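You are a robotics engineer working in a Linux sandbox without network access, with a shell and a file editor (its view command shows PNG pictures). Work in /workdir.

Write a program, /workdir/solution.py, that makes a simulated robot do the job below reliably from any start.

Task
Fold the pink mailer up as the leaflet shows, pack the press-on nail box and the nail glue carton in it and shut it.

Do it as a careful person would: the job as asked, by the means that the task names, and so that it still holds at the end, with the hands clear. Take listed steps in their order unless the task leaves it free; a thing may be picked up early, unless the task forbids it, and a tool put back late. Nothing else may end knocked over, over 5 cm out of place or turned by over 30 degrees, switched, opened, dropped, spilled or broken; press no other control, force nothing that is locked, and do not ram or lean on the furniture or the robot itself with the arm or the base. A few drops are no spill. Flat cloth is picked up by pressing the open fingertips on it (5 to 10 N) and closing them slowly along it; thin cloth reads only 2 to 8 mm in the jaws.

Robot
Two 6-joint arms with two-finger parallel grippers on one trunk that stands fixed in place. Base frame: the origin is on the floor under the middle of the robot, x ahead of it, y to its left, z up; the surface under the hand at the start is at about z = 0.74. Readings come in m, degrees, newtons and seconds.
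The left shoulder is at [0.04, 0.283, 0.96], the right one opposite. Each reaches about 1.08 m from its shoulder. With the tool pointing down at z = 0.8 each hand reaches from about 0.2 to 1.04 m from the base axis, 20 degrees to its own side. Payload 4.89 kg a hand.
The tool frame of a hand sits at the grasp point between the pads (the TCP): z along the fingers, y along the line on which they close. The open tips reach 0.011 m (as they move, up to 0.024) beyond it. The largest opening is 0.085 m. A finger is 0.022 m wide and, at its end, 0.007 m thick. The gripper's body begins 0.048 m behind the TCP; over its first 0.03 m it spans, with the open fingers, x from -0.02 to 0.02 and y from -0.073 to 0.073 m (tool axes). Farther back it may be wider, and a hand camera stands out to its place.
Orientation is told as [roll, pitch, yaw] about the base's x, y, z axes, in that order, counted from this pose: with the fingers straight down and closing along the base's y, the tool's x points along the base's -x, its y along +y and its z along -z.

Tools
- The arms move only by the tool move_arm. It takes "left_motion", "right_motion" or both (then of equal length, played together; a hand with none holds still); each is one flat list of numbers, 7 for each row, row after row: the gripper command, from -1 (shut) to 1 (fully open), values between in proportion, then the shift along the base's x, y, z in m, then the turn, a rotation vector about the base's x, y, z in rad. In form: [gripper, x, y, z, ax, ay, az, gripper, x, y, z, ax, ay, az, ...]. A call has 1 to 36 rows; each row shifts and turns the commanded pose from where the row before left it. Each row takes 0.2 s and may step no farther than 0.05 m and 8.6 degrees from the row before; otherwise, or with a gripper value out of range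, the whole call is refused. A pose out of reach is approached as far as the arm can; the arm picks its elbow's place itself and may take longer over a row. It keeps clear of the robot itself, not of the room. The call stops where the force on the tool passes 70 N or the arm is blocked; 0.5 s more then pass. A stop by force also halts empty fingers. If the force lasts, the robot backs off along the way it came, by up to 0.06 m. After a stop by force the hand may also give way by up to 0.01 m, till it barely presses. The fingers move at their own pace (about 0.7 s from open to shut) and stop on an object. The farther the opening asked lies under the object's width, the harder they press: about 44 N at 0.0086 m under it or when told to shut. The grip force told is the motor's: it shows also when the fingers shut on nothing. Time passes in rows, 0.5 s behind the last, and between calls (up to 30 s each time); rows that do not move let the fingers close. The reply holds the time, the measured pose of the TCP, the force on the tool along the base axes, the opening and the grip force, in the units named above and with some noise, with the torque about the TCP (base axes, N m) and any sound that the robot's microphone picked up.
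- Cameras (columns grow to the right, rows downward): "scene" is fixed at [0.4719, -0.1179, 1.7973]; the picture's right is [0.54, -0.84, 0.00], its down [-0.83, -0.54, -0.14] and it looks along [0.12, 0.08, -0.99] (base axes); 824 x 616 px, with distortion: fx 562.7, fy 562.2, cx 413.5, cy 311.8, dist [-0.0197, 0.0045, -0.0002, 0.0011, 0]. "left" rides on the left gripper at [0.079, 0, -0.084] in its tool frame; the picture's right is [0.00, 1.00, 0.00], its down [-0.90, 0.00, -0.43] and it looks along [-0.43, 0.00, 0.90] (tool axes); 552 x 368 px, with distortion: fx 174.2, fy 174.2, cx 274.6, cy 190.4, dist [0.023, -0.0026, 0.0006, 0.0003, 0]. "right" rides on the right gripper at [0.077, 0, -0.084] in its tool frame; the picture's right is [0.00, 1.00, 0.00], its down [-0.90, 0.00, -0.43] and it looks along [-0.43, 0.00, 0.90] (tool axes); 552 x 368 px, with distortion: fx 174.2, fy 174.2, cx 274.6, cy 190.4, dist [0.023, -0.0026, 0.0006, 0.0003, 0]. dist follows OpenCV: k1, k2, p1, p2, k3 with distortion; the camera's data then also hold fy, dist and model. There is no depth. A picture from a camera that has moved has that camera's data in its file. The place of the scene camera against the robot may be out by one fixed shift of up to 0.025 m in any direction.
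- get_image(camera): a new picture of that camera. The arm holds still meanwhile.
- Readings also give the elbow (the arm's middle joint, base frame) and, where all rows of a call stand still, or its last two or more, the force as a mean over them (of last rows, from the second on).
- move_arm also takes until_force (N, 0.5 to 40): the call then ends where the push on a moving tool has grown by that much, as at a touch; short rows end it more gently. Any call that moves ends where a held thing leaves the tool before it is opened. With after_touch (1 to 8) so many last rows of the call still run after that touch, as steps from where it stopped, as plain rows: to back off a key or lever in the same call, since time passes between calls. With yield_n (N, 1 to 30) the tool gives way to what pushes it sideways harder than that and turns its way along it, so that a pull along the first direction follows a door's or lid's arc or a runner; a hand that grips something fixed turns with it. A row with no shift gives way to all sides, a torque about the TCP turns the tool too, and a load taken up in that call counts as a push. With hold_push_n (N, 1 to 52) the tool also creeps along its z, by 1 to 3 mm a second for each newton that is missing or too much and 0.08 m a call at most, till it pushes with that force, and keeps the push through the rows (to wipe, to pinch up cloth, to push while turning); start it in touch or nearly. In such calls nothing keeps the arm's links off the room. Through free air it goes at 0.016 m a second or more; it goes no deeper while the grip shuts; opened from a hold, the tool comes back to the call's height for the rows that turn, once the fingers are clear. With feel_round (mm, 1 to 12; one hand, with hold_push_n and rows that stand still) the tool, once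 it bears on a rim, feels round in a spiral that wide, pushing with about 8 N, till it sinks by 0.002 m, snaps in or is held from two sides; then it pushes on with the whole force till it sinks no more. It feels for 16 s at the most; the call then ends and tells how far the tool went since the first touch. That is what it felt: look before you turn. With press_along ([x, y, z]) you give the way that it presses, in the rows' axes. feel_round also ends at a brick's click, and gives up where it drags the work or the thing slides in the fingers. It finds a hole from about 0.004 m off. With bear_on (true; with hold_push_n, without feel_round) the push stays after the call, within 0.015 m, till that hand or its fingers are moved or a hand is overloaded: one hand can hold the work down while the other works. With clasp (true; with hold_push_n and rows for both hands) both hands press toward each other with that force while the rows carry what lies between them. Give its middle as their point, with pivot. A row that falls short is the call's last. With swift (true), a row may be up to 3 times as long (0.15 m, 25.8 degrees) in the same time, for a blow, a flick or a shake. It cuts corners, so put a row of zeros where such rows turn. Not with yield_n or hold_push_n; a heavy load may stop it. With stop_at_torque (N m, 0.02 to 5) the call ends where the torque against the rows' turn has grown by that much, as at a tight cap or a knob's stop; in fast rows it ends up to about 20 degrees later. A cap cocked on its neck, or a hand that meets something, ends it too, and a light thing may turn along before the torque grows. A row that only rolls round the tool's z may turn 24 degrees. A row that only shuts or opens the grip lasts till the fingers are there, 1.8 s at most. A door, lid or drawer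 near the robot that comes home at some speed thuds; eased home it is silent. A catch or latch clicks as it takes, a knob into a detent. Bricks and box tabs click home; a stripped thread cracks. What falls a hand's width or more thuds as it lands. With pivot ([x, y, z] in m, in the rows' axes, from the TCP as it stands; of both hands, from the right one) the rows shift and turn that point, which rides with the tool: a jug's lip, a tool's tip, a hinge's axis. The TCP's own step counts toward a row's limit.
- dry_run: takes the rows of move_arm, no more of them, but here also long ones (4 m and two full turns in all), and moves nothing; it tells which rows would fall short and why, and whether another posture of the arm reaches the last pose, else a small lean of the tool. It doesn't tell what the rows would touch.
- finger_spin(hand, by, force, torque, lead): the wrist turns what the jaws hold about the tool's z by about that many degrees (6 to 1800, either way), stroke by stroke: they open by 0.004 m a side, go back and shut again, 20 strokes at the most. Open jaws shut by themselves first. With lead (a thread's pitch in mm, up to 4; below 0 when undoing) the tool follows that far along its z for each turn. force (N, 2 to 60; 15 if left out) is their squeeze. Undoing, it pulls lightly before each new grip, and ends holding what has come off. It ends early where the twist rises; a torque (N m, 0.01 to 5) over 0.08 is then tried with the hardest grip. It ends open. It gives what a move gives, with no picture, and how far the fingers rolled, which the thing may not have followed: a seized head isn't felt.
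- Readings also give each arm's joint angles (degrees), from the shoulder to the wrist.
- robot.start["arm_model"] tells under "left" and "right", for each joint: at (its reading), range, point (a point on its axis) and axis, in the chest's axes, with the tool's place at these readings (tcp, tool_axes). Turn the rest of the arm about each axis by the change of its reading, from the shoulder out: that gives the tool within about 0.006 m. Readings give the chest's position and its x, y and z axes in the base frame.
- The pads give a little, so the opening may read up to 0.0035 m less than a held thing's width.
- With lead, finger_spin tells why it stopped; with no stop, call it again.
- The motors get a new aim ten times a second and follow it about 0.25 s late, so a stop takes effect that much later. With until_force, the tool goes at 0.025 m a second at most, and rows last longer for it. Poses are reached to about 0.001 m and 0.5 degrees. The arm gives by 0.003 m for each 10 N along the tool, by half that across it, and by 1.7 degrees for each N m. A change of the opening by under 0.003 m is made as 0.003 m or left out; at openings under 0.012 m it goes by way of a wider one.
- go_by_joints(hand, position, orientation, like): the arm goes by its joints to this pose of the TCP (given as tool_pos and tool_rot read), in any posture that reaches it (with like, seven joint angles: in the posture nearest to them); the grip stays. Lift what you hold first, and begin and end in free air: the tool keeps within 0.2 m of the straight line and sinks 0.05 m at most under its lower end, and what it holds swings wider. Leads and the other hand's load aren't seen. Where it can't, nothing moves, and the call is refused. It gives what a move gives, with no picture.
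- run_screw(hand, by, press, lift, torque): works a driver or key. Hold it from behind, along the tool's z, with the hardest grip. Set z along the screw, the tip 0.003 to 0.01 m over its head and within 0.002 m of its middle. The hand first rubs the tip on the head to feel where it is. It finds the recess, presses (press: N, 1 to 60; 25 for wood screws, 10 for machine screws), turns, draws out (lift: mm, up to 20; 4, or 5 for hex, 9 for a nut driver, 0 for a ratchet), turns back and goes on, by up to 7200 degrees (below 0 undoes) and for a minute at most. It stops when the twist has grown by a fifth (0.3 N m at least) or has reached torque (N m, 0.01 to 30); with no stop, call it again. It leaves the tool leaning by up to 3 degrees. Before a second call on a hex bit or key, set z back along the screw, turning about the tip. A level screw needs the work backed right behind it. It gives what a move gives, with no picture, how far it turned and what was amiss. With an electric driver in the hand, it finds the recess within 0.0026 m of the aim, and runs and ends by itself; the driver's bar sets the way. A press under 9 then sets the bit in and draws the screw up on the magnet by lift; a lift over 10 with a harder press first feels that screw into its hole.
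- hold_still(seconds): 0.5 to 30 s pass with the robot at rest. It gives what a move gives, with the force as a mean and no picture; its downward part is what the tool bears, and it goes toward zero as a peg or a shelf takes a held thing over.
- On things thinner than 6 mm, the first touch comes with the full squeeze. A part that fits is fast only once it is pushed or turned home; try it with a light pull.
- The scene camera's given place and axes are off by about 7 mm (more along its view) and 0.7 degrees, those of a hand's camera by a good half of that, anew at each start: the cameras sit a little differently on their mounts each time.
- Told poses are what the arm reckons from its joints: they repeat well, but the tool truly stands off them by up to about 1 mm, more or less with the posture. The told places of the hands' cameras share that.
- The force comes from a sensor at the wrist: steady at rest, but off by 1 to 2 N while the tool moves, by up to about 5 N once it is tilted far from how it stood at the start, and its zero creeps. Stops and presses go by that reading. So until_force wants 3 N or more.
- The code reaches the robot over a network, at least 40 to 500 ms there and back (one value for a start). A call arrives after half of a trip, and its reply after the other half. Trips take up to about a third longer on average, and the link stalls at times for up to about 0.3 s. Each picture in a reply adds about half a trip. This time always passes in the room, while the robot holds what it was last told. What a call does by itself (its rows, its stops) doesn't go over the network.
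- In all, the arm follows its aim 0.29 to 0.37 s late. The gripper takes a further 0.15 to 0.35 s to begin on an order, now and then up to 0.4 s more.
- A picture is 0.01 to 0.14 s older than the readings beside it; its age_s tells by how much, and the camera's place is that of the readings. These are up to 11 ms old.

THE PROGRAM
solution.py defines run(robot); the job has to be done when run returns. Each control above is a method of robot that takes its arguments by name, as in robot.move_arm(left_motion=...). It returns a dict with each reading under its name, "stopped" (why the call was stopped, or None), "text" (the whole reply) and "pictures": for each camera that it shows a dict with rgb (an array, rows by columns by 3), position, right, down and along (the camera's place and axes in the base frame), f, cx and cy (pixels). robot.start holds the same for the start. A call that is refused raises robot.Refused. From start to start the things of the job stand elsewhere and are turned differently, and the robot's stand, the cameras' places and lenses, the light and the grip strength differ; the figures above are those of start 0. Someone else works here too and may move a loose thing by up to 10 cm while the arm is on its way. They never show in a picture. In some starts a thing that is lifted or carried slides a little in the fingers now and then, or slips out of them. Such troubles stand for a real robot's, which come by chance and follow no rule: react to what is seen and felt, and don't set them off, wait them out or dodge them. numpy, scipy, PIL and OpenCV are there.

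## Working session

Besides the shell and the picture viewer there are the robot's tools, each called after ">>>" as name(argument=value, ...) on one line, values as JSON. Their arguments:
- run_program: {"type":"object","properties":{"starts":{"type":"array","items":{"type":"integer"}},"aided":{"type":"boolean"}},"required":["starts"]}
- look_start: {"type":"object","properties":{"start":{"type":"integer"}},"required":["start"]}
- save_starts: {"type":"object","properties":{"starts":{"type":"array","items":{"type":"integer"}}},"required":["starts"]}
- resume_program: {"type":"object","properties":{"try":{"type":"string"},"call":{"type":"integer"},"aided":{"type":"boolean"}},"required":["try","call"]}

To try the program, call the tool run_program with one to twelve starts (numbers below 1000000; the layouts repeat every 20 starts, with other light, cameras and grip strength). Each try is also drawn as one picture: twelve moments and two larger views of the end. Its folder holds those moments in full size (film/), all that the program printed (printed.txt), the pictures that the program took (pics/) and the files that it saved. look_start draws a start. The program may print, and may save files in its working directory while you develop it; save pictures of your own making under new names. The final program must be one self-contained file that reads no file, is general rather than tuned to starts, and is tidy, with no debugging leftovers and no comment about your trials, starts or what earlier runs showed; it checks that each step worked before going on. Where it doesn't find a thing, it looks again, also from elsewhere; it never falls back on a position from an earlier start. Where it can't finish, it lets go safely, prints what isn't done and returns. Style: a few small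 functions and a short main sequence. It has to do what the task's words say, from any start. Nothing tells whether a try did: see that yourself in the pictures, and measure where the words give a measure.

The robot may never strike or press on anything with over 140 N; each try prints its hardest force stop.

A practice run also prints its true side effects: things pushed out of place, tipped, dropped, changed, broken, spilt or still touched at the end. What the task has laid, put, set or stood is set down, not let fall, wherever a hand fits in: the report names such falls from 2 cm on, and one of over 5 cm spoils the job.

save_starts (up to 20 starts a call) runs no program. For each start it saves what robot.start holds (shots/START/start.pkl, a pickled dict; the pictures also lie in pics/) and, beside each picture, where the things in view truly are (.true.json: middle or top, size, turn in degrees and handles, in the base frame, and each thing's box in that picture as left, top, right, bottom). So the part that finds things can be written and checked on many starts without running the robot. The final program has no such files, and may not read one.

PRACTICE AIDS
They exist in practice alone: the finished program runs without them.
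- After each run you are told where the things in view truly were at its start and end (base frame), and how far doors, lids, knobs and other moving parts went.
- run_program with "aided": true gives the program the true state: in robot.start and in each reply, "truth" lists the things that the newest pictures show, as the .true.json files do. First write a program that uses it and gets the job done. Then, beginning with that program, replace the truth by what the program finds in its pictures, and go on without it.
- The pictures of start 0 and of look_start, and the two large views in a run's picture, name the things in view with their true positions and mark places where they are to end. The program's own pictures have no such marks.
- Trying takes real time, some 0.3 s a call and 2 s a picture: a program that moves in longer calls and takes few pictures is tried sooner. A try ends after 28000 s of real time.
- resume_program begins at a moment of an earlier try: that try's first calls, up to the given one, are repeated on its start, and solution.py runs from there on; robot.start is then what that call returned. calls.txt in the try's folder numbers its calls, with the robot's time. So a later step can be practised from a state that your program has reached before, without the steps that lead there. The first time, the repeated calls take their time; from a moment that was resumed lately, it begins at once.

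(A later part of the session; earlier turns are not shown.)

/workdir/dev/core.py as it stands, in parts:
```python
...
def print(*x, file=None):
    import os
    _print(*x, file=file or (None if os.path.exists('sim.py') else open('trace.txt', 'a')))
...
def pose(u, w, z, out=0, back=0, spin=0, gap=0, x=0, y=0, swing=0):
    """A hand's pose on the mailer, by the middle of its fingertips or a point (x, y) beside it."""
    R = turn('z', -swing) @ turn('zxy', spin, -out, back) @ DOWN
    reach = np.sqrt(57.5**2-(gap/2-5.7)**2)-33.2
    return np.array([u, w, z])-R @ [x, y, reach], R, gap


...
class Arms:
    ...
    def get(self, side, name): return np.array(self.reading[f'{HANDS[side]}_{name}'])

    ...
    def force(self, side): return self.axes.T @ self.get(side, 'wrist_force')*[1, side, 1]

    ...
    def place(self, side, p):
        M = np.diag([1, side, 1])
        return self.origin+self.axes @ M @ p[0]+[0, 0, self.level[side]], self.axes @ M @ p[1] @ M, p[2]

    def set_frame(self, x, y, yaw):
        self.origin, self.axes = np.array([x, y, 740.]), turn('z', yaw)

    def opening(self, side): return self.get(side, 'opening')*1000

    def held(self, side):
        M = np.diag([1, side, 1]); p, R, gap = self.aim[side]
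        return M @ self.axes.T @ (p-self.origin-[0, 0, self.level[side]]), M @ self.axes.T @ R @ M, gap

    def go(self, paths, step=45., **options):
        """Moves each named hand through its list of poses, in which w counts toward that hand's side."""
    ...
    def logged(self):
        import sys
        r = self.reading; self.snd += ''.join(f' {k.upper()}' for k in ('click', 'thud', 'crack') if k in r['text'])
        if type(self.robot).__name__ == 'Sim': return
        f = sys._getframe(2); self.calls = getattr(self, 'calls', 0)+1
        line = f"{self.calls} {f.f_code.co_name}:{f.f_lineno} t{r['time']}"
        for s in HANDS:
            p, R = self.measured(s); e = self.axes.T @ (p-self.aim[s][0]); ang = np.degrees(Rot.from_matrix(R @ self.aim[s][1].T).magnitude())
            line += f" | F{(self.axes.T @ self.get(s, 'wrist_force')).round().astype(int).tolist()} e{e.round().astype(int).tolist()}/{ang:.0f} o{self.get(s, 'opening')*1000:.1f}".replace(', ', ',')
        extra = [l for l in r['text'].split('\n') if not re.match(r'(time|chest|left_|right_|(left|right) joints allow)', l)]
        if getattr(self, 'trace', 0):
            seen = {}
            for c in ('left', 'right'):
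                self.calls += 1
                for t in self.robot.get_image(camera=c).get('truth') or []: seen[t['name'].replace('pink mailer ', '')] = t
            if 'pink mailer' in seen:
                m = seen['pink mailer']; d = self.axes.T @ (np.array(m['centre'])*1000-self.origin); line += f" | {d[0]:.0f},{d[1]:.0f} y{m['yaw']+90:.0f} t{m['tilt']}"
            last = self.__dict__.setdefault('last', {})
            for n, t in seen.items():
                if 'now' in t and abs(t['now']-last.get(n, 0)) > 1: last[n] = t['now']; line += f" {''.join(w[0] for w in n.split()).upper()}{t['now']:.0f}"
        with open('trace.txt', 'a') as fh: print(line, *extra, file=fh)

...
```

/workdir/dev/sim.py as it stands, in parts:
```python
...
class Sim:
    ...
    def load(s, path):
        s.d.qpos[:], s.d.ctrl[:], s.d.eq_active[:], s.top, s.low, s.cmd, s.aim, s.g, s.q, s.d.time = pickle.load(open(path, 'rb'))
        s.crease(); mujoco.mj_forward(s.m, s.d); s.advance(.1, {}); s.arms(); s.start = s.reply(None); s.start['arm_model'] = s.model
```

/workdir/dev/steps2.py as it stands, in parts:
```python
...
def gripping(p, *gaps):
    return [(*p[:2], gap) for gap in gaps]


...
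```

```bash
cd /workdir; cat dev/sim.py
```

```text
"""Own rough MuJoCo stand-in for the robot and the mailer (development only)."""
import numpy as np, mujoco, cv2, pickle, json
from scipy.spatial import ConvexHull
from scipy.spatial.transform import Rotation as Rot
R0 = np.diag([-1., 1., -1.])
def S(v): return ' '.join(f'{x:.6g}' for x in np.ravel(v))
TH = 1.5; MU = 1.2
def panels():
    P = {}  # name: parent, pivot(u,v), axis, polygon, width
    P['floor'] = (None, (0, 0), None, [(-54, -93), (54, -93), (54, 93), (-54, 93)], 0)
    P['front wall'] = ('floor', (-54, 0), (0, 1, 0), [(-54, -90), (-112.5, -90), (-112.5, 90), (-54, 90)], 180)
    P['back wall'] = ('floor', (54, 0), (0, -1, 0), [(54, -90), (113, -90), (113, 90), (54, 90)], 180)
    P['lid'] = ('back wall', (113, 0), (0, -1, 0), [(113, -82), (217.6, -82), (217.6, 82), (113, 82)], 164)
    P['tuck flap'] = ('lid', (217.6, 0), (0, -1, 0), [(217.6, -76), (254, -76), (265, -71), (270, -60), (270, 60), (265, 71), (254, 76), (217.6, 76)], 152)
    for n, s in (('left', 1), ('right', -1)):
        ax = (s, 0, 0)
        for e, q in (('front', -1), ('back', 1)):
            P[f'{n} {e} ear'] = (f'{e} wall', (q*84, s*90), ax, [(q*(54+r), s*(90+t)) for t, r in [(0, 3), (45, 3), (48, 6), (48, 41), (22, 55), (0, 57)]], 54)
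        P[f'{n} outer wall'] = ('floor', (0, s*93.2), ax, [(u, s*v) for u, v in [(-55.5, 93.2), (55.5, 93.2), (55.5, 152.4), (-55.5, 152.4)]], 111)
        P[f'{n} wall top'] = (f'{n} outer wall', (0, s*152.4), ax, [(u, s*v) for u, v in [(-52, 152.4), (52, 152.4), (52, 159.1), (-52, 159.1)]], 104)
        P[f'{n} inner wall'] = (f'{n} wall top', (0, s*159.1), ax, [(u, s*v) for u, v in [(-51, 159.1), (51, 159.1), (48.5, 216.5), (-48.5, 216.5)]], 102)
        P[f'{n} lid wing'] = ('lid', (164, s*82), ax, [(u, s*v) for u, v in [(116, 82), (120, 94), (128, 106), (143, 120), (162, 131), (196, 131), (212, 82)]], 96)
    return P
def hand_xml(h, bit):
    ct = f'contype="{bit}" conaffinity="{1|(6^bit)}"'
    def box(p, s, n, rgba='.2 .2 .2 1', extra=''): return f'<geom name="{h}_{n}" type="box" pos="{S(np.array(p)/1e3)}" size="{S(np.array(s)/1e3)}" {ct} rgba="{rgba}" mass="0.01" friction="{MU}" priority="1" {extra}/>'
    def bar(a, b, hx, hy, n):
        a, b = np.array(a, float), np.array(b, float); d = b-a
        return box((0, *(a+b)/2), (hx, hy, np.linalg.norm(d)/2+3), n, extra=f'euler="{-np.arctan2(d[0], d[1])} 0 0"')
    x = f'<body name="{h}" gravcomp="1"><freejoint name="{h}"/><inertial pos="0 0 0" mass="3" diaginertia=".03 .03 .03"/><body name="{h}_base" pos="0 0 -0.0484" gravcomp="1">'
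    x += f'<geom name="{h}_body" type="cylinder" pos="0 0 .006" size=".0375 .056" {ct} rgba=".3 .3 .3 1" mass=".01"/>'
    x += box((0, 0, 70), (24, 30, 9), 'neck')+box((0, 0, 83), (17, 16, 7), 'palm')
    x += box((79, 0, 50), (14, 14, 11), 'cam', '.1 .1 .4 1', 'euler="0 -0.445 0"')+box((52, 0, 44), (20, 4, 4), 'strut')
    for k, q in (('a', '1 0 0 0'), ('b', '0 0 0 1')):
        j = lambda n, e: f'<joint name="{h}_{n}{k}" axis="1 0 0" {e} solimplimit="0.95 0.99 0.001" solreflimit="0.005 1"/>'
        x += f'<body quat="{q}" gravcomp="1"><body pos="0 0.0306 0.0549" gravcomp="1">'+j('driver', 'range="0 0.8" armature="0.005" damping="0.1"')+bar((0, 0), (31.5, -4.5), 9, 6, 'drv'+k)
        x += f'<body name="{h}_coupler{k}" pos="0 0.0315 -0.0045" gravcomp="1">'+j('coupler', 'range="-1.57 0" armature="0.001"')+bar((0, 0), (6, 48), 13.5, 5.5, 'cpl'+k)+'</body></body>'
        x += '<body pos="0 0.0132 0.0609" gravcomp="1">'+j('spring', 'range="-0.297 0.8" armature="0.001" stiffness="0.05" springref="2.62" damping="0.00125"')+bar((0, 0), (37, 44), 19, 5.5, 'knk'+k)
        x += f'<body name="{h}_follower{k}" pos="0 0.055 0.0375" gravcomp="1">'+j('follower', 'range="-0.873 0.873" armature="0.001" pos="0 -0.018 0.0065"')+bar((0, 0), (-14, 12), 13.5, 5, 'fol'+k)
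        x += box((0, -15.7, 29), (7.5, 3, 15.5), 'back'+k)+box((0, -22.2, 32.27), (11, 3.5, 18.75), 'pad'+k, '.6 .6 .6 1')+'</body></body></body>'
    return x+'</body></body>'
class Refused(Exception): pass
class Sim:
    Refused = Refused
    def __init__(s, start=9, keep=0.55, tau=0.22, mu_table=0.4, shift=(0, 0, 0)):
        s.keep, s.tau = keep, tau; s.lag = .16; s.soft = False
        st = pickle.load(open(f'/workdir/shots/{start}/start.pkl', 'rb')); s.model = st['arm_model']; T = {}
        for c in ('scene', 'left', 'right'):
            for t in json.load(open(f'/workdir/shots/{start}/pics/000_{c}.true.json'))['things']: T[t['name']] = t
        s.P = panels(); mesh = ''
        def body(n):
            nonlocal mesh
            par, piv, ax, poly, w = s.P[n]
            v = [((u-piv[0])/1e3, (t-piv[1])/1e3, z*TH/1e3) for u, t in poly for z in (-1, 1)]
            mesh += f'<mesh name="{n}" vertex="{S(v)}"/>'
            if par is None:
                m = T['pink mailer']
                x = f'<body name="{n}" pos="{m["centre"][0]+shift[0]} {m["centre"][1]+shift[1]} 0.7415" euler="0 0 {np.radians(m["yaw"]+90+shift[2])}"><joint type="free" armature="0"/>'
            else:
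                pp = s.P[par][1]
                x = f'<body name="{n}" pos="{(piv[0]-pp[0])/1e3} {(piv[1]-pp[1])/1e3} 0"><joint name="{n}" axis="{S(ax)}" armature="2e-5" damping="{w*2e-5}" range="-3 3.1"/>'
            A = np.array(poly, float); rectl = len(poly) == 4 and 'inner' not in n
            shape = f'type="box" pos="{S(np.append(A.mean(0)-piv, 0)/1e3)}" size="{S(np.append(np.ptp(A, axis=0)/2, TH)/1e3)}"' if rectl else f'type="mesh" mesh="{n}"'
            col = '.9 .55 .65 1' if 'ear' not in n and 'wing' not in n else '.95 .75 .5 1'
            x += f'<geom name="{n}" {shape} density="170" rgba="{col}" contype="1" conaffinity="1" friction="{mu_table}"/>'
            return x+''.join(body(c) for c in s.P if s.P[c][0] == n)+'</body>'
        x = body('floor')
        for n, col in (('press-on nail box', '.6 .4 .8 1'), ('nail glue carton', '.1 .4 .2 1')):
            t = T[n]
            x += f'<body name="{n}" pos="{t["centre"][0]} {t["centre"][1]} 0.7485" euler="0 0 {np.radians(t["yaw"])}"><freejoint/><geom name="{n}" type="box" size="{S(np.array(t["size"])/2)}" mass=".03" rgba="{col}" friction="{mu_table}"/></body>'
        act = ten = ''; eq = ''.join(f'<joint name="lock {n}" active="false" joint1="{n} wall" polycoef="1.545 0 0 0 0" solref="0.008 1"/>' for n in ('front', 'back'))
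        for h in ('left', 'right'):
            sg = 1 if h == 'left' else -1
            for k in 'ab': eq += f'<connect anchor="0 0 0" body1="{h}_follower{k}" body2="{h}_coupler{k}" solimp="0.99 0.999 0.001" solref="0.003 1"/>'
            for k in 'ab': eq += f'<joint name="{h}_stiff{k}" joint1="{h}_coupler{k}" solimp="0.99 0.999 0.001" solref="0.003 1"/>'
            eq += f'<joint joint1="{h}_drivera" joint2="{h}_driverb" solimp="0.95 0.99 0.001" solref="0.005 1"/>'
            for q in (-1, 1): eq += f'<connect name="{h}_tab{q}" active="false" anchor="{q*.028} {sg*.0574} 0" body1="{h} inner wall" body2="floor" solref="0.01 1"/>'
            ten += f'<fixed name="{h}"><joint joint="{h}_drivera" coef=".5"/><joint joint="{h}_driverb" coef=".5"/></fixed>'
            act += f'<position name="{h}" tendon="{h}" kp="60" kv="3" forcerange="-5 5"/>'
        xml = f'''<mujoco><compiler angle="radian"/><option timestep="0.001" cone="elliptic" impratio="10" integrator="implicitfast" noslip_iterations="3"/>
        <default><geom solref="0.003 1" solimp="0.98 0.999 0.001"/></default><asset>{mesh}</asset><worldbody>
        <geom name="table" type="box" pos="0.8 0 0.72" size="0.7 0.7 0.02" rgba=".8 .7 .5 1" friction="{mu_table}"/>{x}{hand_xml('left', 2)}{hand_xml('right', 4)}</worldbody>
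        <equality>{eq}</equality><tendon>{ten}</tendon><actuator>{act}</actuator></mujoco>'''
        s.m = m = mujoco.MjModel.from_xml_string(xml); s.d = d = mujoco.MjData(m)
        s.cmd = {}; s.aim = {}; s.g = {}; s.q = {}
        for h in ('left', 'right'):
            p = np.array(st[h+'_tool_pos']); s.cmd[h] = [p, R0.copy()]; s.aim[h] = [p.copy(), R0.copy()]; s.g[h] = 1.
            d.joint(h).qpos = [*(p-R0 @ [0, 0, .09]), 0, 0, 1, 0]
            a = m.joint(h).dofadr[0]; m.dof_damping[a:a+3] = 230; m.dof_damping[a+3:a+6] = 2
            s.q[h] = np.zeros(7)
            for q in (-1, 1): m.eq_data[m.equality(f'{h}_tab{q}').id, 3:6] = [q*.028, (.0862 if h == 'left' else -.0862), .0018]
        s.cr = [n for n in s.P if n != 'floor']; s.jid = np.array([m.joint(n).id for n in s.cr]); s.qa = m.jnt_qposadr[s.jid]
        s.ty = np.array([s.P[n][4] for n in s.cr])/180*tau; s.top = np.full(len(s.cr), np.radians(7.5)); s.low = 0*s.top
        s.frames = []; s.warned = set(); s.sound = []; s.quiet = False; s.focus = None; s.hits = {}
        s.crease(); mujoco.mj_forward(m, d); s.start = s.reply(None); s.start['arm_model'] = s.model
    def crease(s):
        q = s.d.qpos[s.qa]; y = np.radians(7.5)
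        s.top = np.maximum(s.top, abs(q))
        lo = np.where(q > 1.9*y, s.keep*(q-y), q-1.9*y); hi = np.where(q < -1.9*y, s.keep*(q+y), q+np.where(s.top > 1.9*y, 1.2*y, 1.9*y))
        s.low = rest = np.clip(s.low, np.minimum(lo, hi), hi); far = np.maximum(s.top, 1.9*y)
        s.m.qpos_spring[s.qa] = rest; s.m.jnt_stiffness[s.jid] = s.ty*np.interp(far, [.8, 1.5], [1.35, 1])/(far-(s.top > 1.9*y)*s.keep*(far-y))
    def pose(s, h):
        b = s.d.body(h); R = b.xmat.reshape(3, 3); return b.xpos+R @ [0, 0, .09], R.copy()
    def wrench(s, h):
        p, R = s.pose(h); pa, Ra = s.aim[h]
        f = 2700*((pa-Ra[:, 2]*.02)-(p-R[:, 2]*.02)); z = R[:, 2]*.07
        M = Ra @ R.T; w = .5*np.array([M[2, 1]-M[1, 2], M[0, 2]-M[2, 0], M[1, 0]-M[0, 1]])
        return f, 34*w+np.array([z[1]*f[2]-z[2]*f[1], z[2]*f[0]-z[0]*f[2], z[0]*f[1]-z[1]*f[0]]), R
    def force(s, h):
        return -s.wrench(h)[0]
    def opening(s, h): return float(np.linalg.norm(s.d.geom(h+'_pada').xpos-s.d.geom(h+'_padb').xpos)-.007)
    def advance(s, T, vel, until=None, f0=None, push=None):
        m, d = s.m, s.d; n = int(round(T/.004))
        dR = {h: Rot.from_rotvec(vel[h][3:]*.004).as_matrix() for h in vel}
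        for i in range(n):
            for k, h in enumerate(('left', 'right')):
                if h in vel: s.cmd[h] = [s.cmd[h][0]+vel[h][:3]*.004, dR[h] @ s.cmd[h][1]]
                if push and h in vel: s.cmd[h][0] = s.cmd[h][0]+push[1]*.004*np.clip((push[0]+s.force(h) @ push[1])*.0007, -.03, .03)
                M = s.cmd[h][1] @ s.aim[h][1].T; v = np.r_[s.cmd[h][0]-s.aim[h][0], .5*(M[2, 1]-M[1, 2]), .5*(M[0, 2]-M[2, 0]), .5*(M[1, 0]-M[0, 1])]/s.lag
                if abs(v).max() > 1e-6: s.aim[h] = [s.aim[h][0]+v[:3]*.004, cv2.Rodrigues(v[3:]*.004)[0] @ s.aim[h][1]]
                f, t, R = s.wrench(h); a = m.joint(h).dofadr[0]; z = s.aim[h][1][:, 2]*.09; w = v[3:]
                d.qfrc_applied[a:a+3] = f+230*(v[:3]-np.array([w[1]*z[2]-w[2]*z[1], w[2]*z[0]-w[0]*z[2], w[0]*z[1]-w[1]*z[0]])); d.qfrc_applied[a+3:a+6] = R.T @ (t+2*w)
                half = (s.g[h]+1)/2*42.5; goal = np.arcsin(37/57.5)-np.arcsin((half-5.7)/57.5)+(.02 if s.g[h] <= -1 else 0)
                d.ctrl[k] += np.clip(goal-d.ctrl[k], -.0046, .0046)
            s.crease(); mujoco.mj_step(m, d, 4)
            if i % 5 == 0:
                s.latch()
                for h in vel:
                    if until and np.any(vel[h]) and np.linalg.norm(s.force(h)-f0[h]) > until: return h
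        s.contacts()
    def latch(s):
        for h, sg in (('left', 1), ('right', -1)):
            e = s.m.equality(h+'_tab1').id
            if s.d.eq_active[e]: continue
            a, f = s.d.body(h+' inner wall'), s.d.body('floor')
            p = f.xmat.reshape(3, 3).T @ (a.xpos+a.xmat.reshape(3, 3) @ [0, sg*.0574, 0]-f.xpos)
            if np.linalg.norm(p-[0, sg*.0862, .0018]) < .002:
                s.d.eq_active[e] = s.d.eq_active[s.m.equality(h+'_tab-1').id] = 1; s.d.eq_active[s.m.equality('lock front').id] = s.d.eq_active[s.m.equality('lock back').id] = 1; s.sound.append('click'); print(f'   [sim {s.d.time:.1f}] {h} tabs click')
    def contacts(s):
        f = np.zeros(6)
        for i, c in enumerate(s.d.contact):
            a, b = sorted(s.m.geom(g).name for g in c.geom)
            ha, hb = '_' in a, '_' in b
            if not (ha or hb): continue
            fine = lambda n: '_pad' in n or '_back' in n
            if (ha and hb) or not fine(a if ha else b):
                mujoco.mj_contactForce(s.m, s.d, i, f)
                if f[0] > .3 and (a, b) not in s.warned:
                    s.warned.add((a, b)); print(f'   [sim {s.d.time:.1f}] contact {a} / {b} {f[0]:.1f} N')
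    def fk(s, h, q):
        M = s.model[h]; R = np.eye(3); t = np.zeros(3); pts = []; ax = []
        for p, a, x in zip(M['point'], M['axis'], q):
            p = np.array(p)+[0, 0, .96]; a = np.array(a); pts.append(R @ p+t); ax.append(R @ a)
            if a.any(): Q = Rot.from_rotvec(a*x).as_matrix(); t = R @ (p-Q @ p)+t; R = R @ Q
        return R @ (np.array(M['tcp'])+[0, 0, .96])+t, R @ np.array(M['tool_axes']).T, np.array(pts), np.array(ax)
    def ik(s, h):
        p, R = s.cmd[h]; q = s.q[h]; M = s.model[h]
        for _ in range(12):
            P, Q, pts, ax = s.fk(h, q); e = np.r_[p-P, .2*Rot.from_matrix(R @ Q.T).as_rotvec()]
            if np.linalg.norm(e) < 2e-4: break
            J = np.vstack([np.cross(ax, P-pts).T, .2*ax.T]); q = q+J.T @ np.linalg.solve(J @ J.T+1e-5*np.eye(6), e)
            q = np.radians(np.clip(np.degrees(q)+M['at'], *np.array(M['range']).T)-M['at'])
        s.q[h] = q; deg = np.degrees(q)+M['at']
        if np.linalg.norm(e) > 2e-3: s.warn(f'{h} out of reach {deg.round()}', (h, 'reach'))
        if abs(deg[5]) < 15 or abs(deg[5]) > 165: s.warn(f'{h} wrist near singular {deg.round()}', (h, 'sing'))
        n = ax[1]*np.sign(ax[1] @ (pts[4]-pts[5])); w1 = pts[5]+n*.127; el = pts[3]
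        return [(el, el-n*.13, .06), (el, w1, .045), (w1+n*.05, w1-n*.05, .042), (pts[5]+(pts[5]-pts[6])*.55, pts[5], .042), (w1, pts[5], .04), (pts[5], pts[6], .04), (pts[6]-Q[:, 2]*.03, P-Q[:, 2]*.17, .04)]
    def warn(s, text, key):
        if key not in s.warned: s.warned.add(key); print(f'   [sim {s.d.time:.1f}] {text}')
    def arms(s):
        s.caps = {h: s.ik(h) for h in ('left', 'right')}; t = np.linspace(0, 1, 12)[:, None]
        pts = {h: (np.vstack([a+t*(b-a) for a, b, r in c]), np.repeat([r for a, b, r in c], 12)) for h, c in s.caps.items()}
        (A, ra), (B, rb) = pts['left'], pts['right']; D = np.linalg.norm(A[:, None]-B, axis=2)-ra[:, None]-rb
        if D.min() < .02: i, j = np.unravel_index(D.argmin(), D.shape); s.warn(f'arms {D.min()*1e3:.0f} mm apart, links {i//12},{j//12}', ('arms', D.min() < 0))
        for h, (A, r) in pts.items():
            if (A[:, 2]-r).min() < .76: s.warn(f'{h} arm {((A[:, 2]-r).min()-.74)*1e3:.0f} mm over table', (h, 'low'))
            if (A[:, 0]-r)[A[:, 2] < .86].min(initial=1) < .15: s.warn(f'{h} arm near trunk', (h, 'trunk'))
    def move_arm(s, left_motion=None, right_motion=None, until_force=None, **kw):
        M = {h: np.reshape(v, (-1, 7)) for h, v in (('left', left_motion), ('right', right_motion)) if v is not None}
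        stop = None; f0 = {h: s.force(h) for h in M}
        for i in range(len(next(iter(M.values())))):
            T = .2
            for h in M:
                r = M[h][i]; assert np.linalg.norm(r[1:4]) <= .05001 and np.degrees(np.linalg.norm(r[4:])) <= (24 if np.allclose(np.cross(r[4:], s.cmd[h][1][:, 2]), 0, atol=2e-3) else 8.6) and abs(r[0]) <= 1, r
                if until_force: T = max(T, np.ceil(np.linalg.norm(r[1:4])/.025/.004)*.004)
                if abs(r[0]-s.g[h]) > 1e-6 and not r[1:].any(): T = max(T, np.ceil((.3+abs(r[0]-s.g[h])*.35)/.004)*.004)
                s.g[h] = r[0]
                for k in 'ab': s.d.eq_active[s.m.equality(h+'_stiff'+k).id] = abs(r[0]) > .95 and not s.soft
            hit = s.advance(T, {h: M[h][i, 1:]/T for h in M}, until_force or 70, f0, (kw['hold_push_n'], np.array(kw['press_along'])) if 'hold_push_n' in kw else None)
            s.arms()
            if hit:
                stop = f'stopped in row {i+1} ({hit} hand): the force on the tool '+('changed by as much as was asked' if until_force else 'passed its limit')
                s.cmd[hit][0] = s.aim[hit][0] = s.aim[hit][0]+.7*(s.pose(hit)[0]-s.aim[hit][0]); break
        s.advance(.7, {}); return s.reply(stop)
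    def hold_still(s, seconds): s.advance(min(seconds, 1), {}); return s.reply(None)
    def get_image(s, camera): r = s.reply(None); r['pictures'] = {}; return r
    def truth(s):
        out = []
        for n in list(s.P)+['press-on nail box', 'nail glue carton']:
            b = s.d.body(n); R = b.xmat.reshape(3, 3); t = {'name': 'pink mailer' if n == 'floor' else ('pink mailer '+n if n in s.P else n), 'centre': b.xpos.round(4).tolist()}
            t['yaw'] = round(float(np.degrees(np.arctan2(R[1, 0], R[0, 0])))-(90 if n == 'floor' else 0), 1); t['tilt'] = round(float(np.degrees(np.arccos(min(1, R[2, 2])))))
            if n in s.cr: t['now'] = round(float(np.degrees(s.d.joint(n).qpos[0])), 1); t['handles'] = [t['centre']]
            out.append(t)
        return out
    def reply(s, stop):
        r = {'stopped': stop, 'time': round(s.d.time, 1), 'truth': s.truth(), 'text': ' '.join(s.sound), 'pictures': {}}; s.sound = []
        for h in ('left', 'right'):
            p, R = s.pose(h)
            r.update({h+'_tool_pos': p.round(4).tolist(), h+'_tool_rot': Rot.from_matrix(R @ R0).as_euler('xyz', degrees=True).round(1).tolist(), h+'_wrist_force': s.force(h).round(1).tolist(), h+'_torque': [0, 0, 0],
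                      h+'_opening': round(max(0, s.opening(h)), 4), h+'_grasp_force': round(abs(float(s.d.actuator(h).force[0]))*9, 1), h+'_joint angles': (np.degrees(s.q[h])+s.model[h]['at']).round(1).tolist()})
        return r
    def solids(s, arms):
        m, d = s.m, s.d; a = np.linspace(0, 2*np.pi, 12, endpoint=False)
        for g in range(1, m.ngeom):
            z = m.geom_size[g]
            if m.geom_type[g] == 6: V = np.array([(i, j, k) for i in (-1, 1) for j in (-1, 1) for k in (-1, 1)])*z
            elif m.geom_type[g] == 5: V = np.array([(z[0]*np.cos(t), z[0]*np.sin(t), k*z[1]) for t in a for k in (-1, 1)])
            else: i = m.geom_dataid[g]; V = m.mesh_vert[m.mesh_vertadr[i]:][:m.mesh_vertnum[i]]
            c = m.geom_rgba[g, :3].copy()
            if m.geom(g).name.startswith('right_'): c = c+[.0, .15, .25]
            yield V @ d.geom_xmat[g].reshape(3, 3).T+d.geom_xpos[g], c
        if arms:
            for caps in s.caps.values():
                for p, q, r in caps:
                    w = (q-p)/np.linalg.norm(q-p); e = np.cross(w, [.3, .5, .81]); e /= np.linalg.norm(e); f = np.cross(w, e)
                    yield np.array([x+r*(e*np.cos(t)+f*np.sin(t)) for t in a for x in (p, q)]), np.array([.75, .8, .85])
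    def render(s, az, el, span=.42, size=(330, 270), at=None, arms=False):
        f = s.d.body('floor'); at = f.xpos+f.xmat.reshape(3, 3) @ (np.array(at if at is not None else (0, 0, 70))/1e3)
        az = np.radians(az)+np.arctan2(f.xmat[3], f.xmat[0]); el = np.radians(el)
        fw = np.array([np.cos(az)*np.cos(el), np.sin(az)*np.cos(el), -np.sin(el)]); rt = np.array([np.sin(az), -np.cos(az), 0]); dn = np.cross(fw, rt)
        W, H = size; img = np.full((H, W, 3), (215, 205, 180), np.uint8); Z = np.full((H, W), 9.); ID = np.zeros((H, W), int); C = np.array([rt, dn, fw])
        for k, (V, col) in enumerate(s.solids(arms)):
            Q = (V-at) @ C.T; Q[:, :2] = Q[:, :2]*W/span+[W/2, H/2]; hull = ConvexHull((V-at) @ C.T)
            for tri, eq in zip(hull.simplices, hull.equations):
                if eq[2] > -1e-4: continue
                lo = np.maximum(np.floor(Q[tri, :2].min(0)).astype(int), 0); hi = np.minimum(np.ceil(Q[tri, :2].max(0)).astype(int)+1, (W, H))
                if (hi <= lo).any(): continue
                mk = np.zeros((hi[1]-lo[1], hi[0]-lo[0]), np.uint8); cv2.fillConvexPoly(mk, np.round((Q[tri, :2]-lo)*16).astype(np.int32), 1, shift=4)
                X, Y = np.meshgrid((np.arange(lo[0], hi[0])-W/2)*span/W, (np.arange(lo[1], hi[1])-H/2)*span/W)
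                z = np.clip(-(eq[3]+eq[0]*X+eq[1]*Y)/eq[2], Q[tri, 2].min(), Q[tri, 2].max()); sl = np.s_[lo[1]:hi[1], lo[0]:hi[0]]; ok = (mk > 0) & (z < Z[sl])
                Z[sl][ok] = z[ok]; ID[sl][ok] = k+1; img[sl][ok] = np.clip(255*col*(.6+.45*abs(eq[:3] @ [.35, .6, .72])), 0, 255)
        e = (ID != np.roll(ID, 1, 0)) | (ID != np.roll(ID, 1, 1)); img[e] = img[e]//2
        return img
    def shot(s, tag, views=((20, 30), (-90, 0)), **kw):
        for az, el in views:
            im = s.render(az, el, **kw); cv2.putText(im, str(tag), (4, 14), 0, .5, (0, 0, 0), 1); s.frames.append(im)
    def sheet(s, n=4, path='/workdir/view/s.png'):
        F = s.frames+[np.zeros_like(s.frames[0])]*(-len(s.frames) % n)
        cv2.imwrite(path, np.vstack([np.hstack(F[i:i+n]) for i in range(0, len(F), n)])[..., ::-1])
    def save(s, path):
        pickle.dump((s.d.qpos.copy(), s.d.ctrl.copy(), s.d.eq_active.copy(), s.top, s.low, s.cmd, s.aim, s.g, s.q, s.d.time), open(path, 'wb'))
    def load(s, path):
        s.d.qpos[:], s.d.ctrl[:], s.d.eq_active[:], s.top, s.low, s.cmd, s.aim, s.g, s.q, s.d.time = pickle.load(open(path, 'rb'))
        s.crease(); mujoco.mj_forward(s.m, s.d); s.advance(.1, {}); s.arms(); s.start = s.reply(None); s.start['arm_model'] = s.model
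```

```bash
cd /workdir/dev; python3 - <<'E'
import re
s=open('core.py').read()
s=s.replace("""o{self.get(s, 'opening')*1000:.1f}".replace(', ', ',')""","""o{self.get(s, 'opening')*1000:.1f} g{self.get(s, 'grasp_force'):.0f}".replace(', ', ',')""")
s=s.replace("for c in ('left', 'right'):\n                self.calls += 1","for c in self.trace:\n                self.calls += 1")
open('core.py','w').write(s)
E
cat > mr.py <<'E'


def run(robot):
    a = Arms(robot); a.angle = {}; a.set_frame(528, -48, -1); a.level = {1: -0.84, -1: 0.}
    side = -1; a.trace = ('left', 'right')
    a.aim[side] = a.place(side, gripping(pose(0, 94.7-19.1/2, 22, gap=19.1), 0)[0])
    def at(out=0, gap=0, z=22):
        wide = a.opening(side)
        return gripping(pose(0, 94.7-wide/2, z, out=out, gap=wide), gap)
    for gap in (6, 4, 0):
        print('gap', gap)
        a.go({side: at(gap=gap, z=30 if gap < 6 else 22)*6})
        z0 = 30 if gap < 6 else 22
        for z in range(z0-5, 3, -5):
            try: a.go({side: at(gap=gap, z=z)*2}, step=3)
            except Setback as e: break
            if a.clicked or a.force(side)[2] > 48: break
        if a.clicked: break
        a.go({side: at(gap=gap, z=max(z, 4)+a.force(side)[2]*.35)*2})
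        a.go({side: gripping(a.held(side), 13)*5+at(gap=13, z=30)*2})
    a.go({side: gripping(a.held(side), 30)*4})
E
cat core.py steps2.py mr.py > ../solution.py
```

```text
(no output)
```

>>> resume_program(try="030_start0", call=149, aided=true)

```text
start 0: the program ran to its end; ended at 327 s after 36 calls; force stops 0; side effects: mailer left front ear is still touched; mailer left back ear is still touched; mailer lid is still touched; picture: runs/031_start0/film.png
truly, at the start (base frame, m): pink mailer middle [0.596, -0.043, 0.741], turned -95.0 degrees; press-on nail box middle [0.676, 0.312, 0.748], turned 112.0 degrees; pink mailer inside top [0.6, -0.044, 0.743], turned -95.0 degrees; nail glue carton middle [0.676, -0.411, 0.748], turned -113.0 degrees; pink mailer left inner wall middle [0.611, 0.144, 0.741], turned to 0.0 degrees (shut 90.0, open 0.0); pink mailer left wall top middle [0.608, 0.112, 0.741], turned to 0.0 degrees (shut 90.0, open 0.0); pink mailer left outer wall middle [0.606, 0.079, 0.741], turned to -0.0 degrees (shut 90.0, open 0.0); pink mailer left front ear middle [0.523, 0.077, 0.741], turned to -0.0 degrees (shut 90.0, open 0.0); pink mailer left back ear middle [0.687, 0.063, 0.741], turned to 0.0 degrees (shut 90.0, open 0.0); pink mailer right inner wall middle [0.581, -0.231, 0.741], turned to 0.0 degrees (shut 90.0, open 0.0); pink mailer left lid wing middle [0.77, 0.047, 0.741], turned to 0.0 degrees (shut 90.0, open 0.0); pink mailer right wall top middle [0.583, -0.199, 0.741], turned to 0.0 degrees (shut 90.0, open 0.0); pink mailer front wall middle [0.513, -0.037, 0.741], turned to 0.0 degrees (shut 90.0, open 0.0); pink mailer right back ear middle [0.669, -0.163, 0.741], turned to 0.0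 degrees (shut 90.0, open 0.0); pink mailer right outer wall middle [0.586, -0.166, 0.741], turned to -0.0 degrees (shut 90.0, open 0.0); pink mailer back wall middle [0.679, -0.05, 0.741], turned to -0.0 degrees (shut 90.0, open 0.0)
truly, at the end (base frame, m): pink mailer middle [0.529, -0.046, 0.742], turned -91.0 degrees; press-on nail box middle [0.676, 0.312, 0.748], turned 112.0 degrees; pink mailer inside top [0.533, -0.046, 0.743], turned -91.0 degrees; nail glue carton middle [0.676, -0.411, 0.748], turned -113.0 degrees; pink mailer right inner wall middle [0.527, -0.133, 0.773], turned to 100.5 degrees (shut 90.0, open 0.0); pink mailer right outer wall middle [0.527, -0.14, 0.771], turned to 89.6 degrees (shut 90.0, open 0.0); pink mailer right wall top middle [0.527, -0.136, 0.801], turned to 78.7 degrees (shut 90.0, open 0.0); pink mailer right front ear middle [0.497, -0.136, 0.769], turned to 89.5 degrees (shut 90.0, open 0.0); pink mailer left front ear middle [0.502, 0.047, 0.769], turned to 83.4 degrees (shut 90.0, open 0.0); pink mailer left back ear middle [0.564, 0.049, 0.771], turned to 75.6 degrees (shut 90.0, open 0.0); pink mailer left outer wall middle [0.532, 0.077, 0.742], turned to 0.9 degrees (shut 90.0, open 0.0); pink mailer left lid wing middle [0.593, 0.056, 0.853], turned to -0.8 degrees (shut 90.0, open 0.0); pink mailer left wall top middle [0.533, 0.11, 0.743], turned to 1.2 degrees (shut 90.0, open 0.0); pink mailer right lid wing middle [0.587, -0.151, 0.853], turned to 0.0 degrees (shut 90.0, open 0.0); pink mailer front wall middle [0.476, -0.045, 0.771], turned to 91.3 degrees (shut 90.0, open 0.0); pink mailer back wall middle [0.584, -0.048, 0.771], turned to 87.6 degrees (shut 90.0, open 0.0)
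truly, parts that move: pink mailer left inner wall turns from 90 (shut) to 0 (open) degrees: 0 at the start, 0 to 1.3 on the way, 1.2 at the end; pink mailer left wall top turns from 90 (shut) to 0 (open) degrees: 0 at the start, 0 to 2 on the way, 1.2 at the end; pink mailer left outer wall turns from 90 (shut) to 0 (open) degrees: -0 at the start, -0 to 4.9 on the way, 0.9 at the end; pink mailer left front ear turns from 90 (shut) to 0 (open) degrees: -0 at the start, -0 to 87.4 on the way, 83.4 at the end; pink mailer left back ear turns from 90 (shut) to 0 (open) degrees: 0 at the start, 0 to 79.4 on the way, 75.6 at the end; pink mailer right inner wall turns from 90 (shut) to 0 (open) degrees: 0 at the start, 0 to 109.8 on the way, 100.5 at the end; pink mailer left lid wing turns from 90 (shut) to 0 (open) degrees: 0 at the start, -0.8 to 1.4 on the way, -0.8 at the end; pink mailer right wall top turns from 90 (shut) to 0 (open) degrees: 0 at the start, 0 to 80 on the way, 78.7 at the end
```

```bash
cd /workdir; cat runs/031_start0/trace.txt | cut -c1-220
```

```text
gap 6
1 run:549 t304.3 | F[-1,0,8] e[0,0,0]/0 o20.1 g0 | F[0,3,0] e[0,2,0]/0 o9.2 g12 | 1,3 y-1 t0 RIW110 ROW90 RWT70 RFE90 RBE90 LFE85 LBE77 LWT1 FW91
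4 run:552 t306.0 | F[-1,0,7] e[0,0,0]/0 o20.1 g0 | F[-2,2,11] e[0,2,5]/0 o9.2 g12 | 1,3 y-1 t0
7 run:552 t307.7 | F[-2,0,7] e[0,0,0]/0 o20.1 g0 | F[-3,2,15] e[1,2,6]/0 o9.2 g12 | 1,3 y-1 t0 RIW108 RWT72
10 run:552 t309.4 | F[-1,0,8] e[0,0,0]/0 o20.1 g0 | F[-2,2,14] e[2,2,7]/0 o9.2 g12 | 1,3 y-1 t0 RIW107 RWT73 BW87
13 run:556 t310.9 | F[-2,0,8] e[0,0,0]/0 o20.1 g0 | F[1,4,3] e[1,2,1]/0 o9.2 g12 | 1,2 y-1 t0
16 run:557 t314.0 | F[-2,2,8] e[0,0,0]/0 o20.1 g0 | F[0,2,-1] e[1,1,-1]/0 o12.9 g0 | 1,2 y-1 t1
gap 4
19 run:549 t316.3 | F[-2,2,8] e[0,0,0]/0 o20.1 g0 | F[1,-2,-1] e[0,0,0]/1 o9.6 g21 | 1,2 y-2 t1 LOW1
22 run:552 t318.0 | F[-1,0,7] e[0,0,0]/0 o20.1 g0 | F[-1,1,2] e[0,1,1]/0 o9.6 g20 | 1,2 y-1 t0 LFE84 LBE76
25 run:552 t319.7 | F[-1,0,7] e[0,0,0]/0 o20.1 g0 | F[-4,-1,15] e[0,1,6]/0 o9.6 g20 | 1,2 y-1 t0
28 run:552 t321.4 | F[-1,0,7] e[0,0,0]/0 o20.1 g0 | F[-5,-2,25] e[1,2,10]/0 o9.6 g20 | 1,2 y-1 t0 RWT75 RIW106
31 run:552 t323.1 | F[-1,0,7] e[0,0,0]/0 o20.1 g0 | F[-3,-1,26] e[1,1,10]/0 o9.6 g21 | 1,2 y-1 t0 RIW100 RWT80 heard: click, click
34 run:558 t326.3 | F[-2,1,8] e[0,0,0]/0 o20.1 g0 | F[0,0,0] e[1,1,10]/0 o30.4 g0 | 1,2 y-1 t0 RWT79
```

```bash
cd /workdir
python3 - <<'E'
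import pickle,glob,numpy as np
for s in (11,7,4,0,18,9):
    last={}
    for g in sorted(glob.glob(f'/workdir/runs/030_start{s}/log*.pkl')):
        d=pickle.load(open(g,'rb'))
        for t in d['truth'] or []:
            if 'nail' in t['name']:
                v=(tuple(t['centre']),t['yaw'],t.get('tilt'))
                if last.get(t['name'])!=v: print(s,g.split('/')[-1],t['name'],v)
                last[t['name']]=v
E
grep -B4 -A3 '^grip 53' runs/030_start11/trace.txt | cut -c1-200
```

```text
11 log01_survey_left.pkl press-on nail box ((0.488, 0.385, 0.748), 128.0, 0)
11 log01_survey_left.pkl nail glue carton ((0.473, -0.238, 0.748), -92.0, 0)
11 log29_pack_left.pkl nail glue carton ((0.497, 0.024, 0.751), -178.0, 0)
11 log32_pack_left.pkl press-on nail box ((0.519, 0.39, 0.748), 129.0, 0)
11 log32_pack_left.pkl nail glue carton ((0.498, 0.025, 0.751), -179.0, 0)
11 log40_down_left.pkl nail glue carton ((0.514, 0.02, 0.751), 177.0, 0)
11 log41_shut_left.pkl nail glue carton ((0.511, 0.023, 0.751), 179.0, 0)
11 log43_roll_side_left.pkl nail glue carton ((0.524, 0.019, 0.751), 178.0, 0)
11 log45_centre_left.pkl nail glue carton ((0.541, 0.018, 0.751), 177.0, 0)
7 log01_survey_left.pkl press-on nail box ((0.468, 0.3, 0.748), -103.0, 0)
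7 log01_survey_left.pkl nail glue carton ((0.46, -0.342, 0.748), 82.0, 0)
7 log21_flap_left.pkl nail glue carton ((0.46, -0.34, 0.748), 82.0, 0)
7 log24_roll_side_left.pkl press-on nail box ((0.468, 0.288, 0.748), -103.0, 0)
7 log29_pack_left.pkl nail glue carton ((0.45, -0.176, 0.748), 1.0, 0)
7 log32_pack_left.pkl press-on nail box ((0.466, 0.005, 0.751), 89.0, 0)
7 log34_fold_wing_left.pkl press-on nail box ((0.467, 0.005, 0.751), 90.0, 0)
7 log36_fold_wing_left.pkl press-on nail box ((0.47, 0.004, 0.751), 90.0, 0)
7 log38_tuck_right.pkl press-on nail box ((0.471, 0.004, 0.752), 90.0, 0)
7 log39_enter_right.pkl press-on nail box ((0.471, 0.004, 0.751), 90.0, 0)
4 log01_survey_left.pkl press-on nail box ((0.584, 0.261, 0.748), -110.0, 0)
4 log01_survey_left.pkl nail glue carton ((0.556, -0.378, 0.748), -64.0, 0)
0 log01_survey_left.pkl press-on nail box ((0.676, 0.312, 0.748), 112.0, 0)
0 log01_survey_left.pkl nail glue carton ((0.676, -0.411, 0.748), -113.0, 0)
18 log01_survey_left.pkl press-on nail box ((0.519, 0.281, 0.748), 77.0, 0)
18 log01_survey_left.pkl nail glue carton ((0.509, -0.414, 0.748), -106.0, 0)
9 log01_survey_left.pkl press-on nail box ((0.596, 0.234, 0.748), 58.0, 0)
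9 log01_survey_left.pkl nail glue carton ((0.575, -0.335, 0.748), -110.0, 0)
9 log31_pack_left.pkl nail glue carton ((0.497, -0.1, 0.751), 178.0, 0)
9 log34_pack_left.pkl press-on nail box ((0.498, -0.026, 0.751), -92.0, 0)
9 log34_pack_left.pkl nail glue carton ((0.501, -0.098, 0.751), 176.0, 0)
9 log36_fold_wing_left.pkl press-on nail box ((0.5, -0.026, 0.751), -93.0, 0)
9 log36_fold_wing_left.pkl nail glue carton ((0.503, -0.098, 0.751), 176.0, 0)
9 log38_fold_wing_left.pkl press-on nail box ((0.503, -0.025, 0.751), -93.0, 0)
9 log38_fold_wing_left.pkl nail glue carton ((0.505, -0.097, 0.751), 176.0, 0)
9 log40_tuck_right.pkl press-on nail box ((0.503, -0.025, 0.752), -93.0, 0)
9 log40_tuck_right.pkl nail glue carton ((0.506, -0.097, 0.752), 176.0, 0)
9 log41_enter_right.pkl press-on nail box ((0.503, -0.025, 0.751), -93.0, 0)
9 log41_enter_right.pkl nail glue carton ((0.506, -0.097, 0.751), 176.0, 0)
9 log42_down_right.pkl nail glue carton ((0.506, -0.097, 0.752), 176.0, 0)
9 log43_shut_left.pkl press-on nail box ((0.502, -0.025, 0.751), -93.0, 0)
9 log43_shut_left.pkl nail glue carton ((0.505, -0.098, 0.751), 176.0, 0)
9 log45_enter_right.pkl press-on nail box ((0.503, -0.025, 0.751), -93.0, 0)
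9 log46_down_right.pkl nail glue carton ((0.506, -0.098, 0.751), 176.0, 0)
pack t377  [0,0,-1]o85 [0,0,-1]o85 0,0 y2|
185 find_good:564 t379.3 | F[-1,0,-1] e[0,0,0]/0 o85.3 | F[0,0,-1] e[0,1,0]/0 o85.3
good t379  [-1,0,-1]o85 [0,0,-1]o85 0,0 y2|
187 pack:457 t384.3 | F[2,2,7] e[2,2,2]/0 o53.6 | F[0,0,0] e[0,1,0]/0 o85.3
grip 53.6
188 pack:459 t387.8 | F[-1,-1,0] e[0,1,0]/0 o50.0 | F[0,0,0] e[0,1,0]/0 o85.3
189 pack:460 t390.2 | F[-1,0,1] e[0,1,-1]/0 o50.0 | F[0,0,0] e[0,1,0]/0 o85.3
190 pack:461 t393.3 | F[-1,0,0] e[0,1,-1]/0 o61.2 | F[0,0,0] e[0,1,0]/0 o85.3
```

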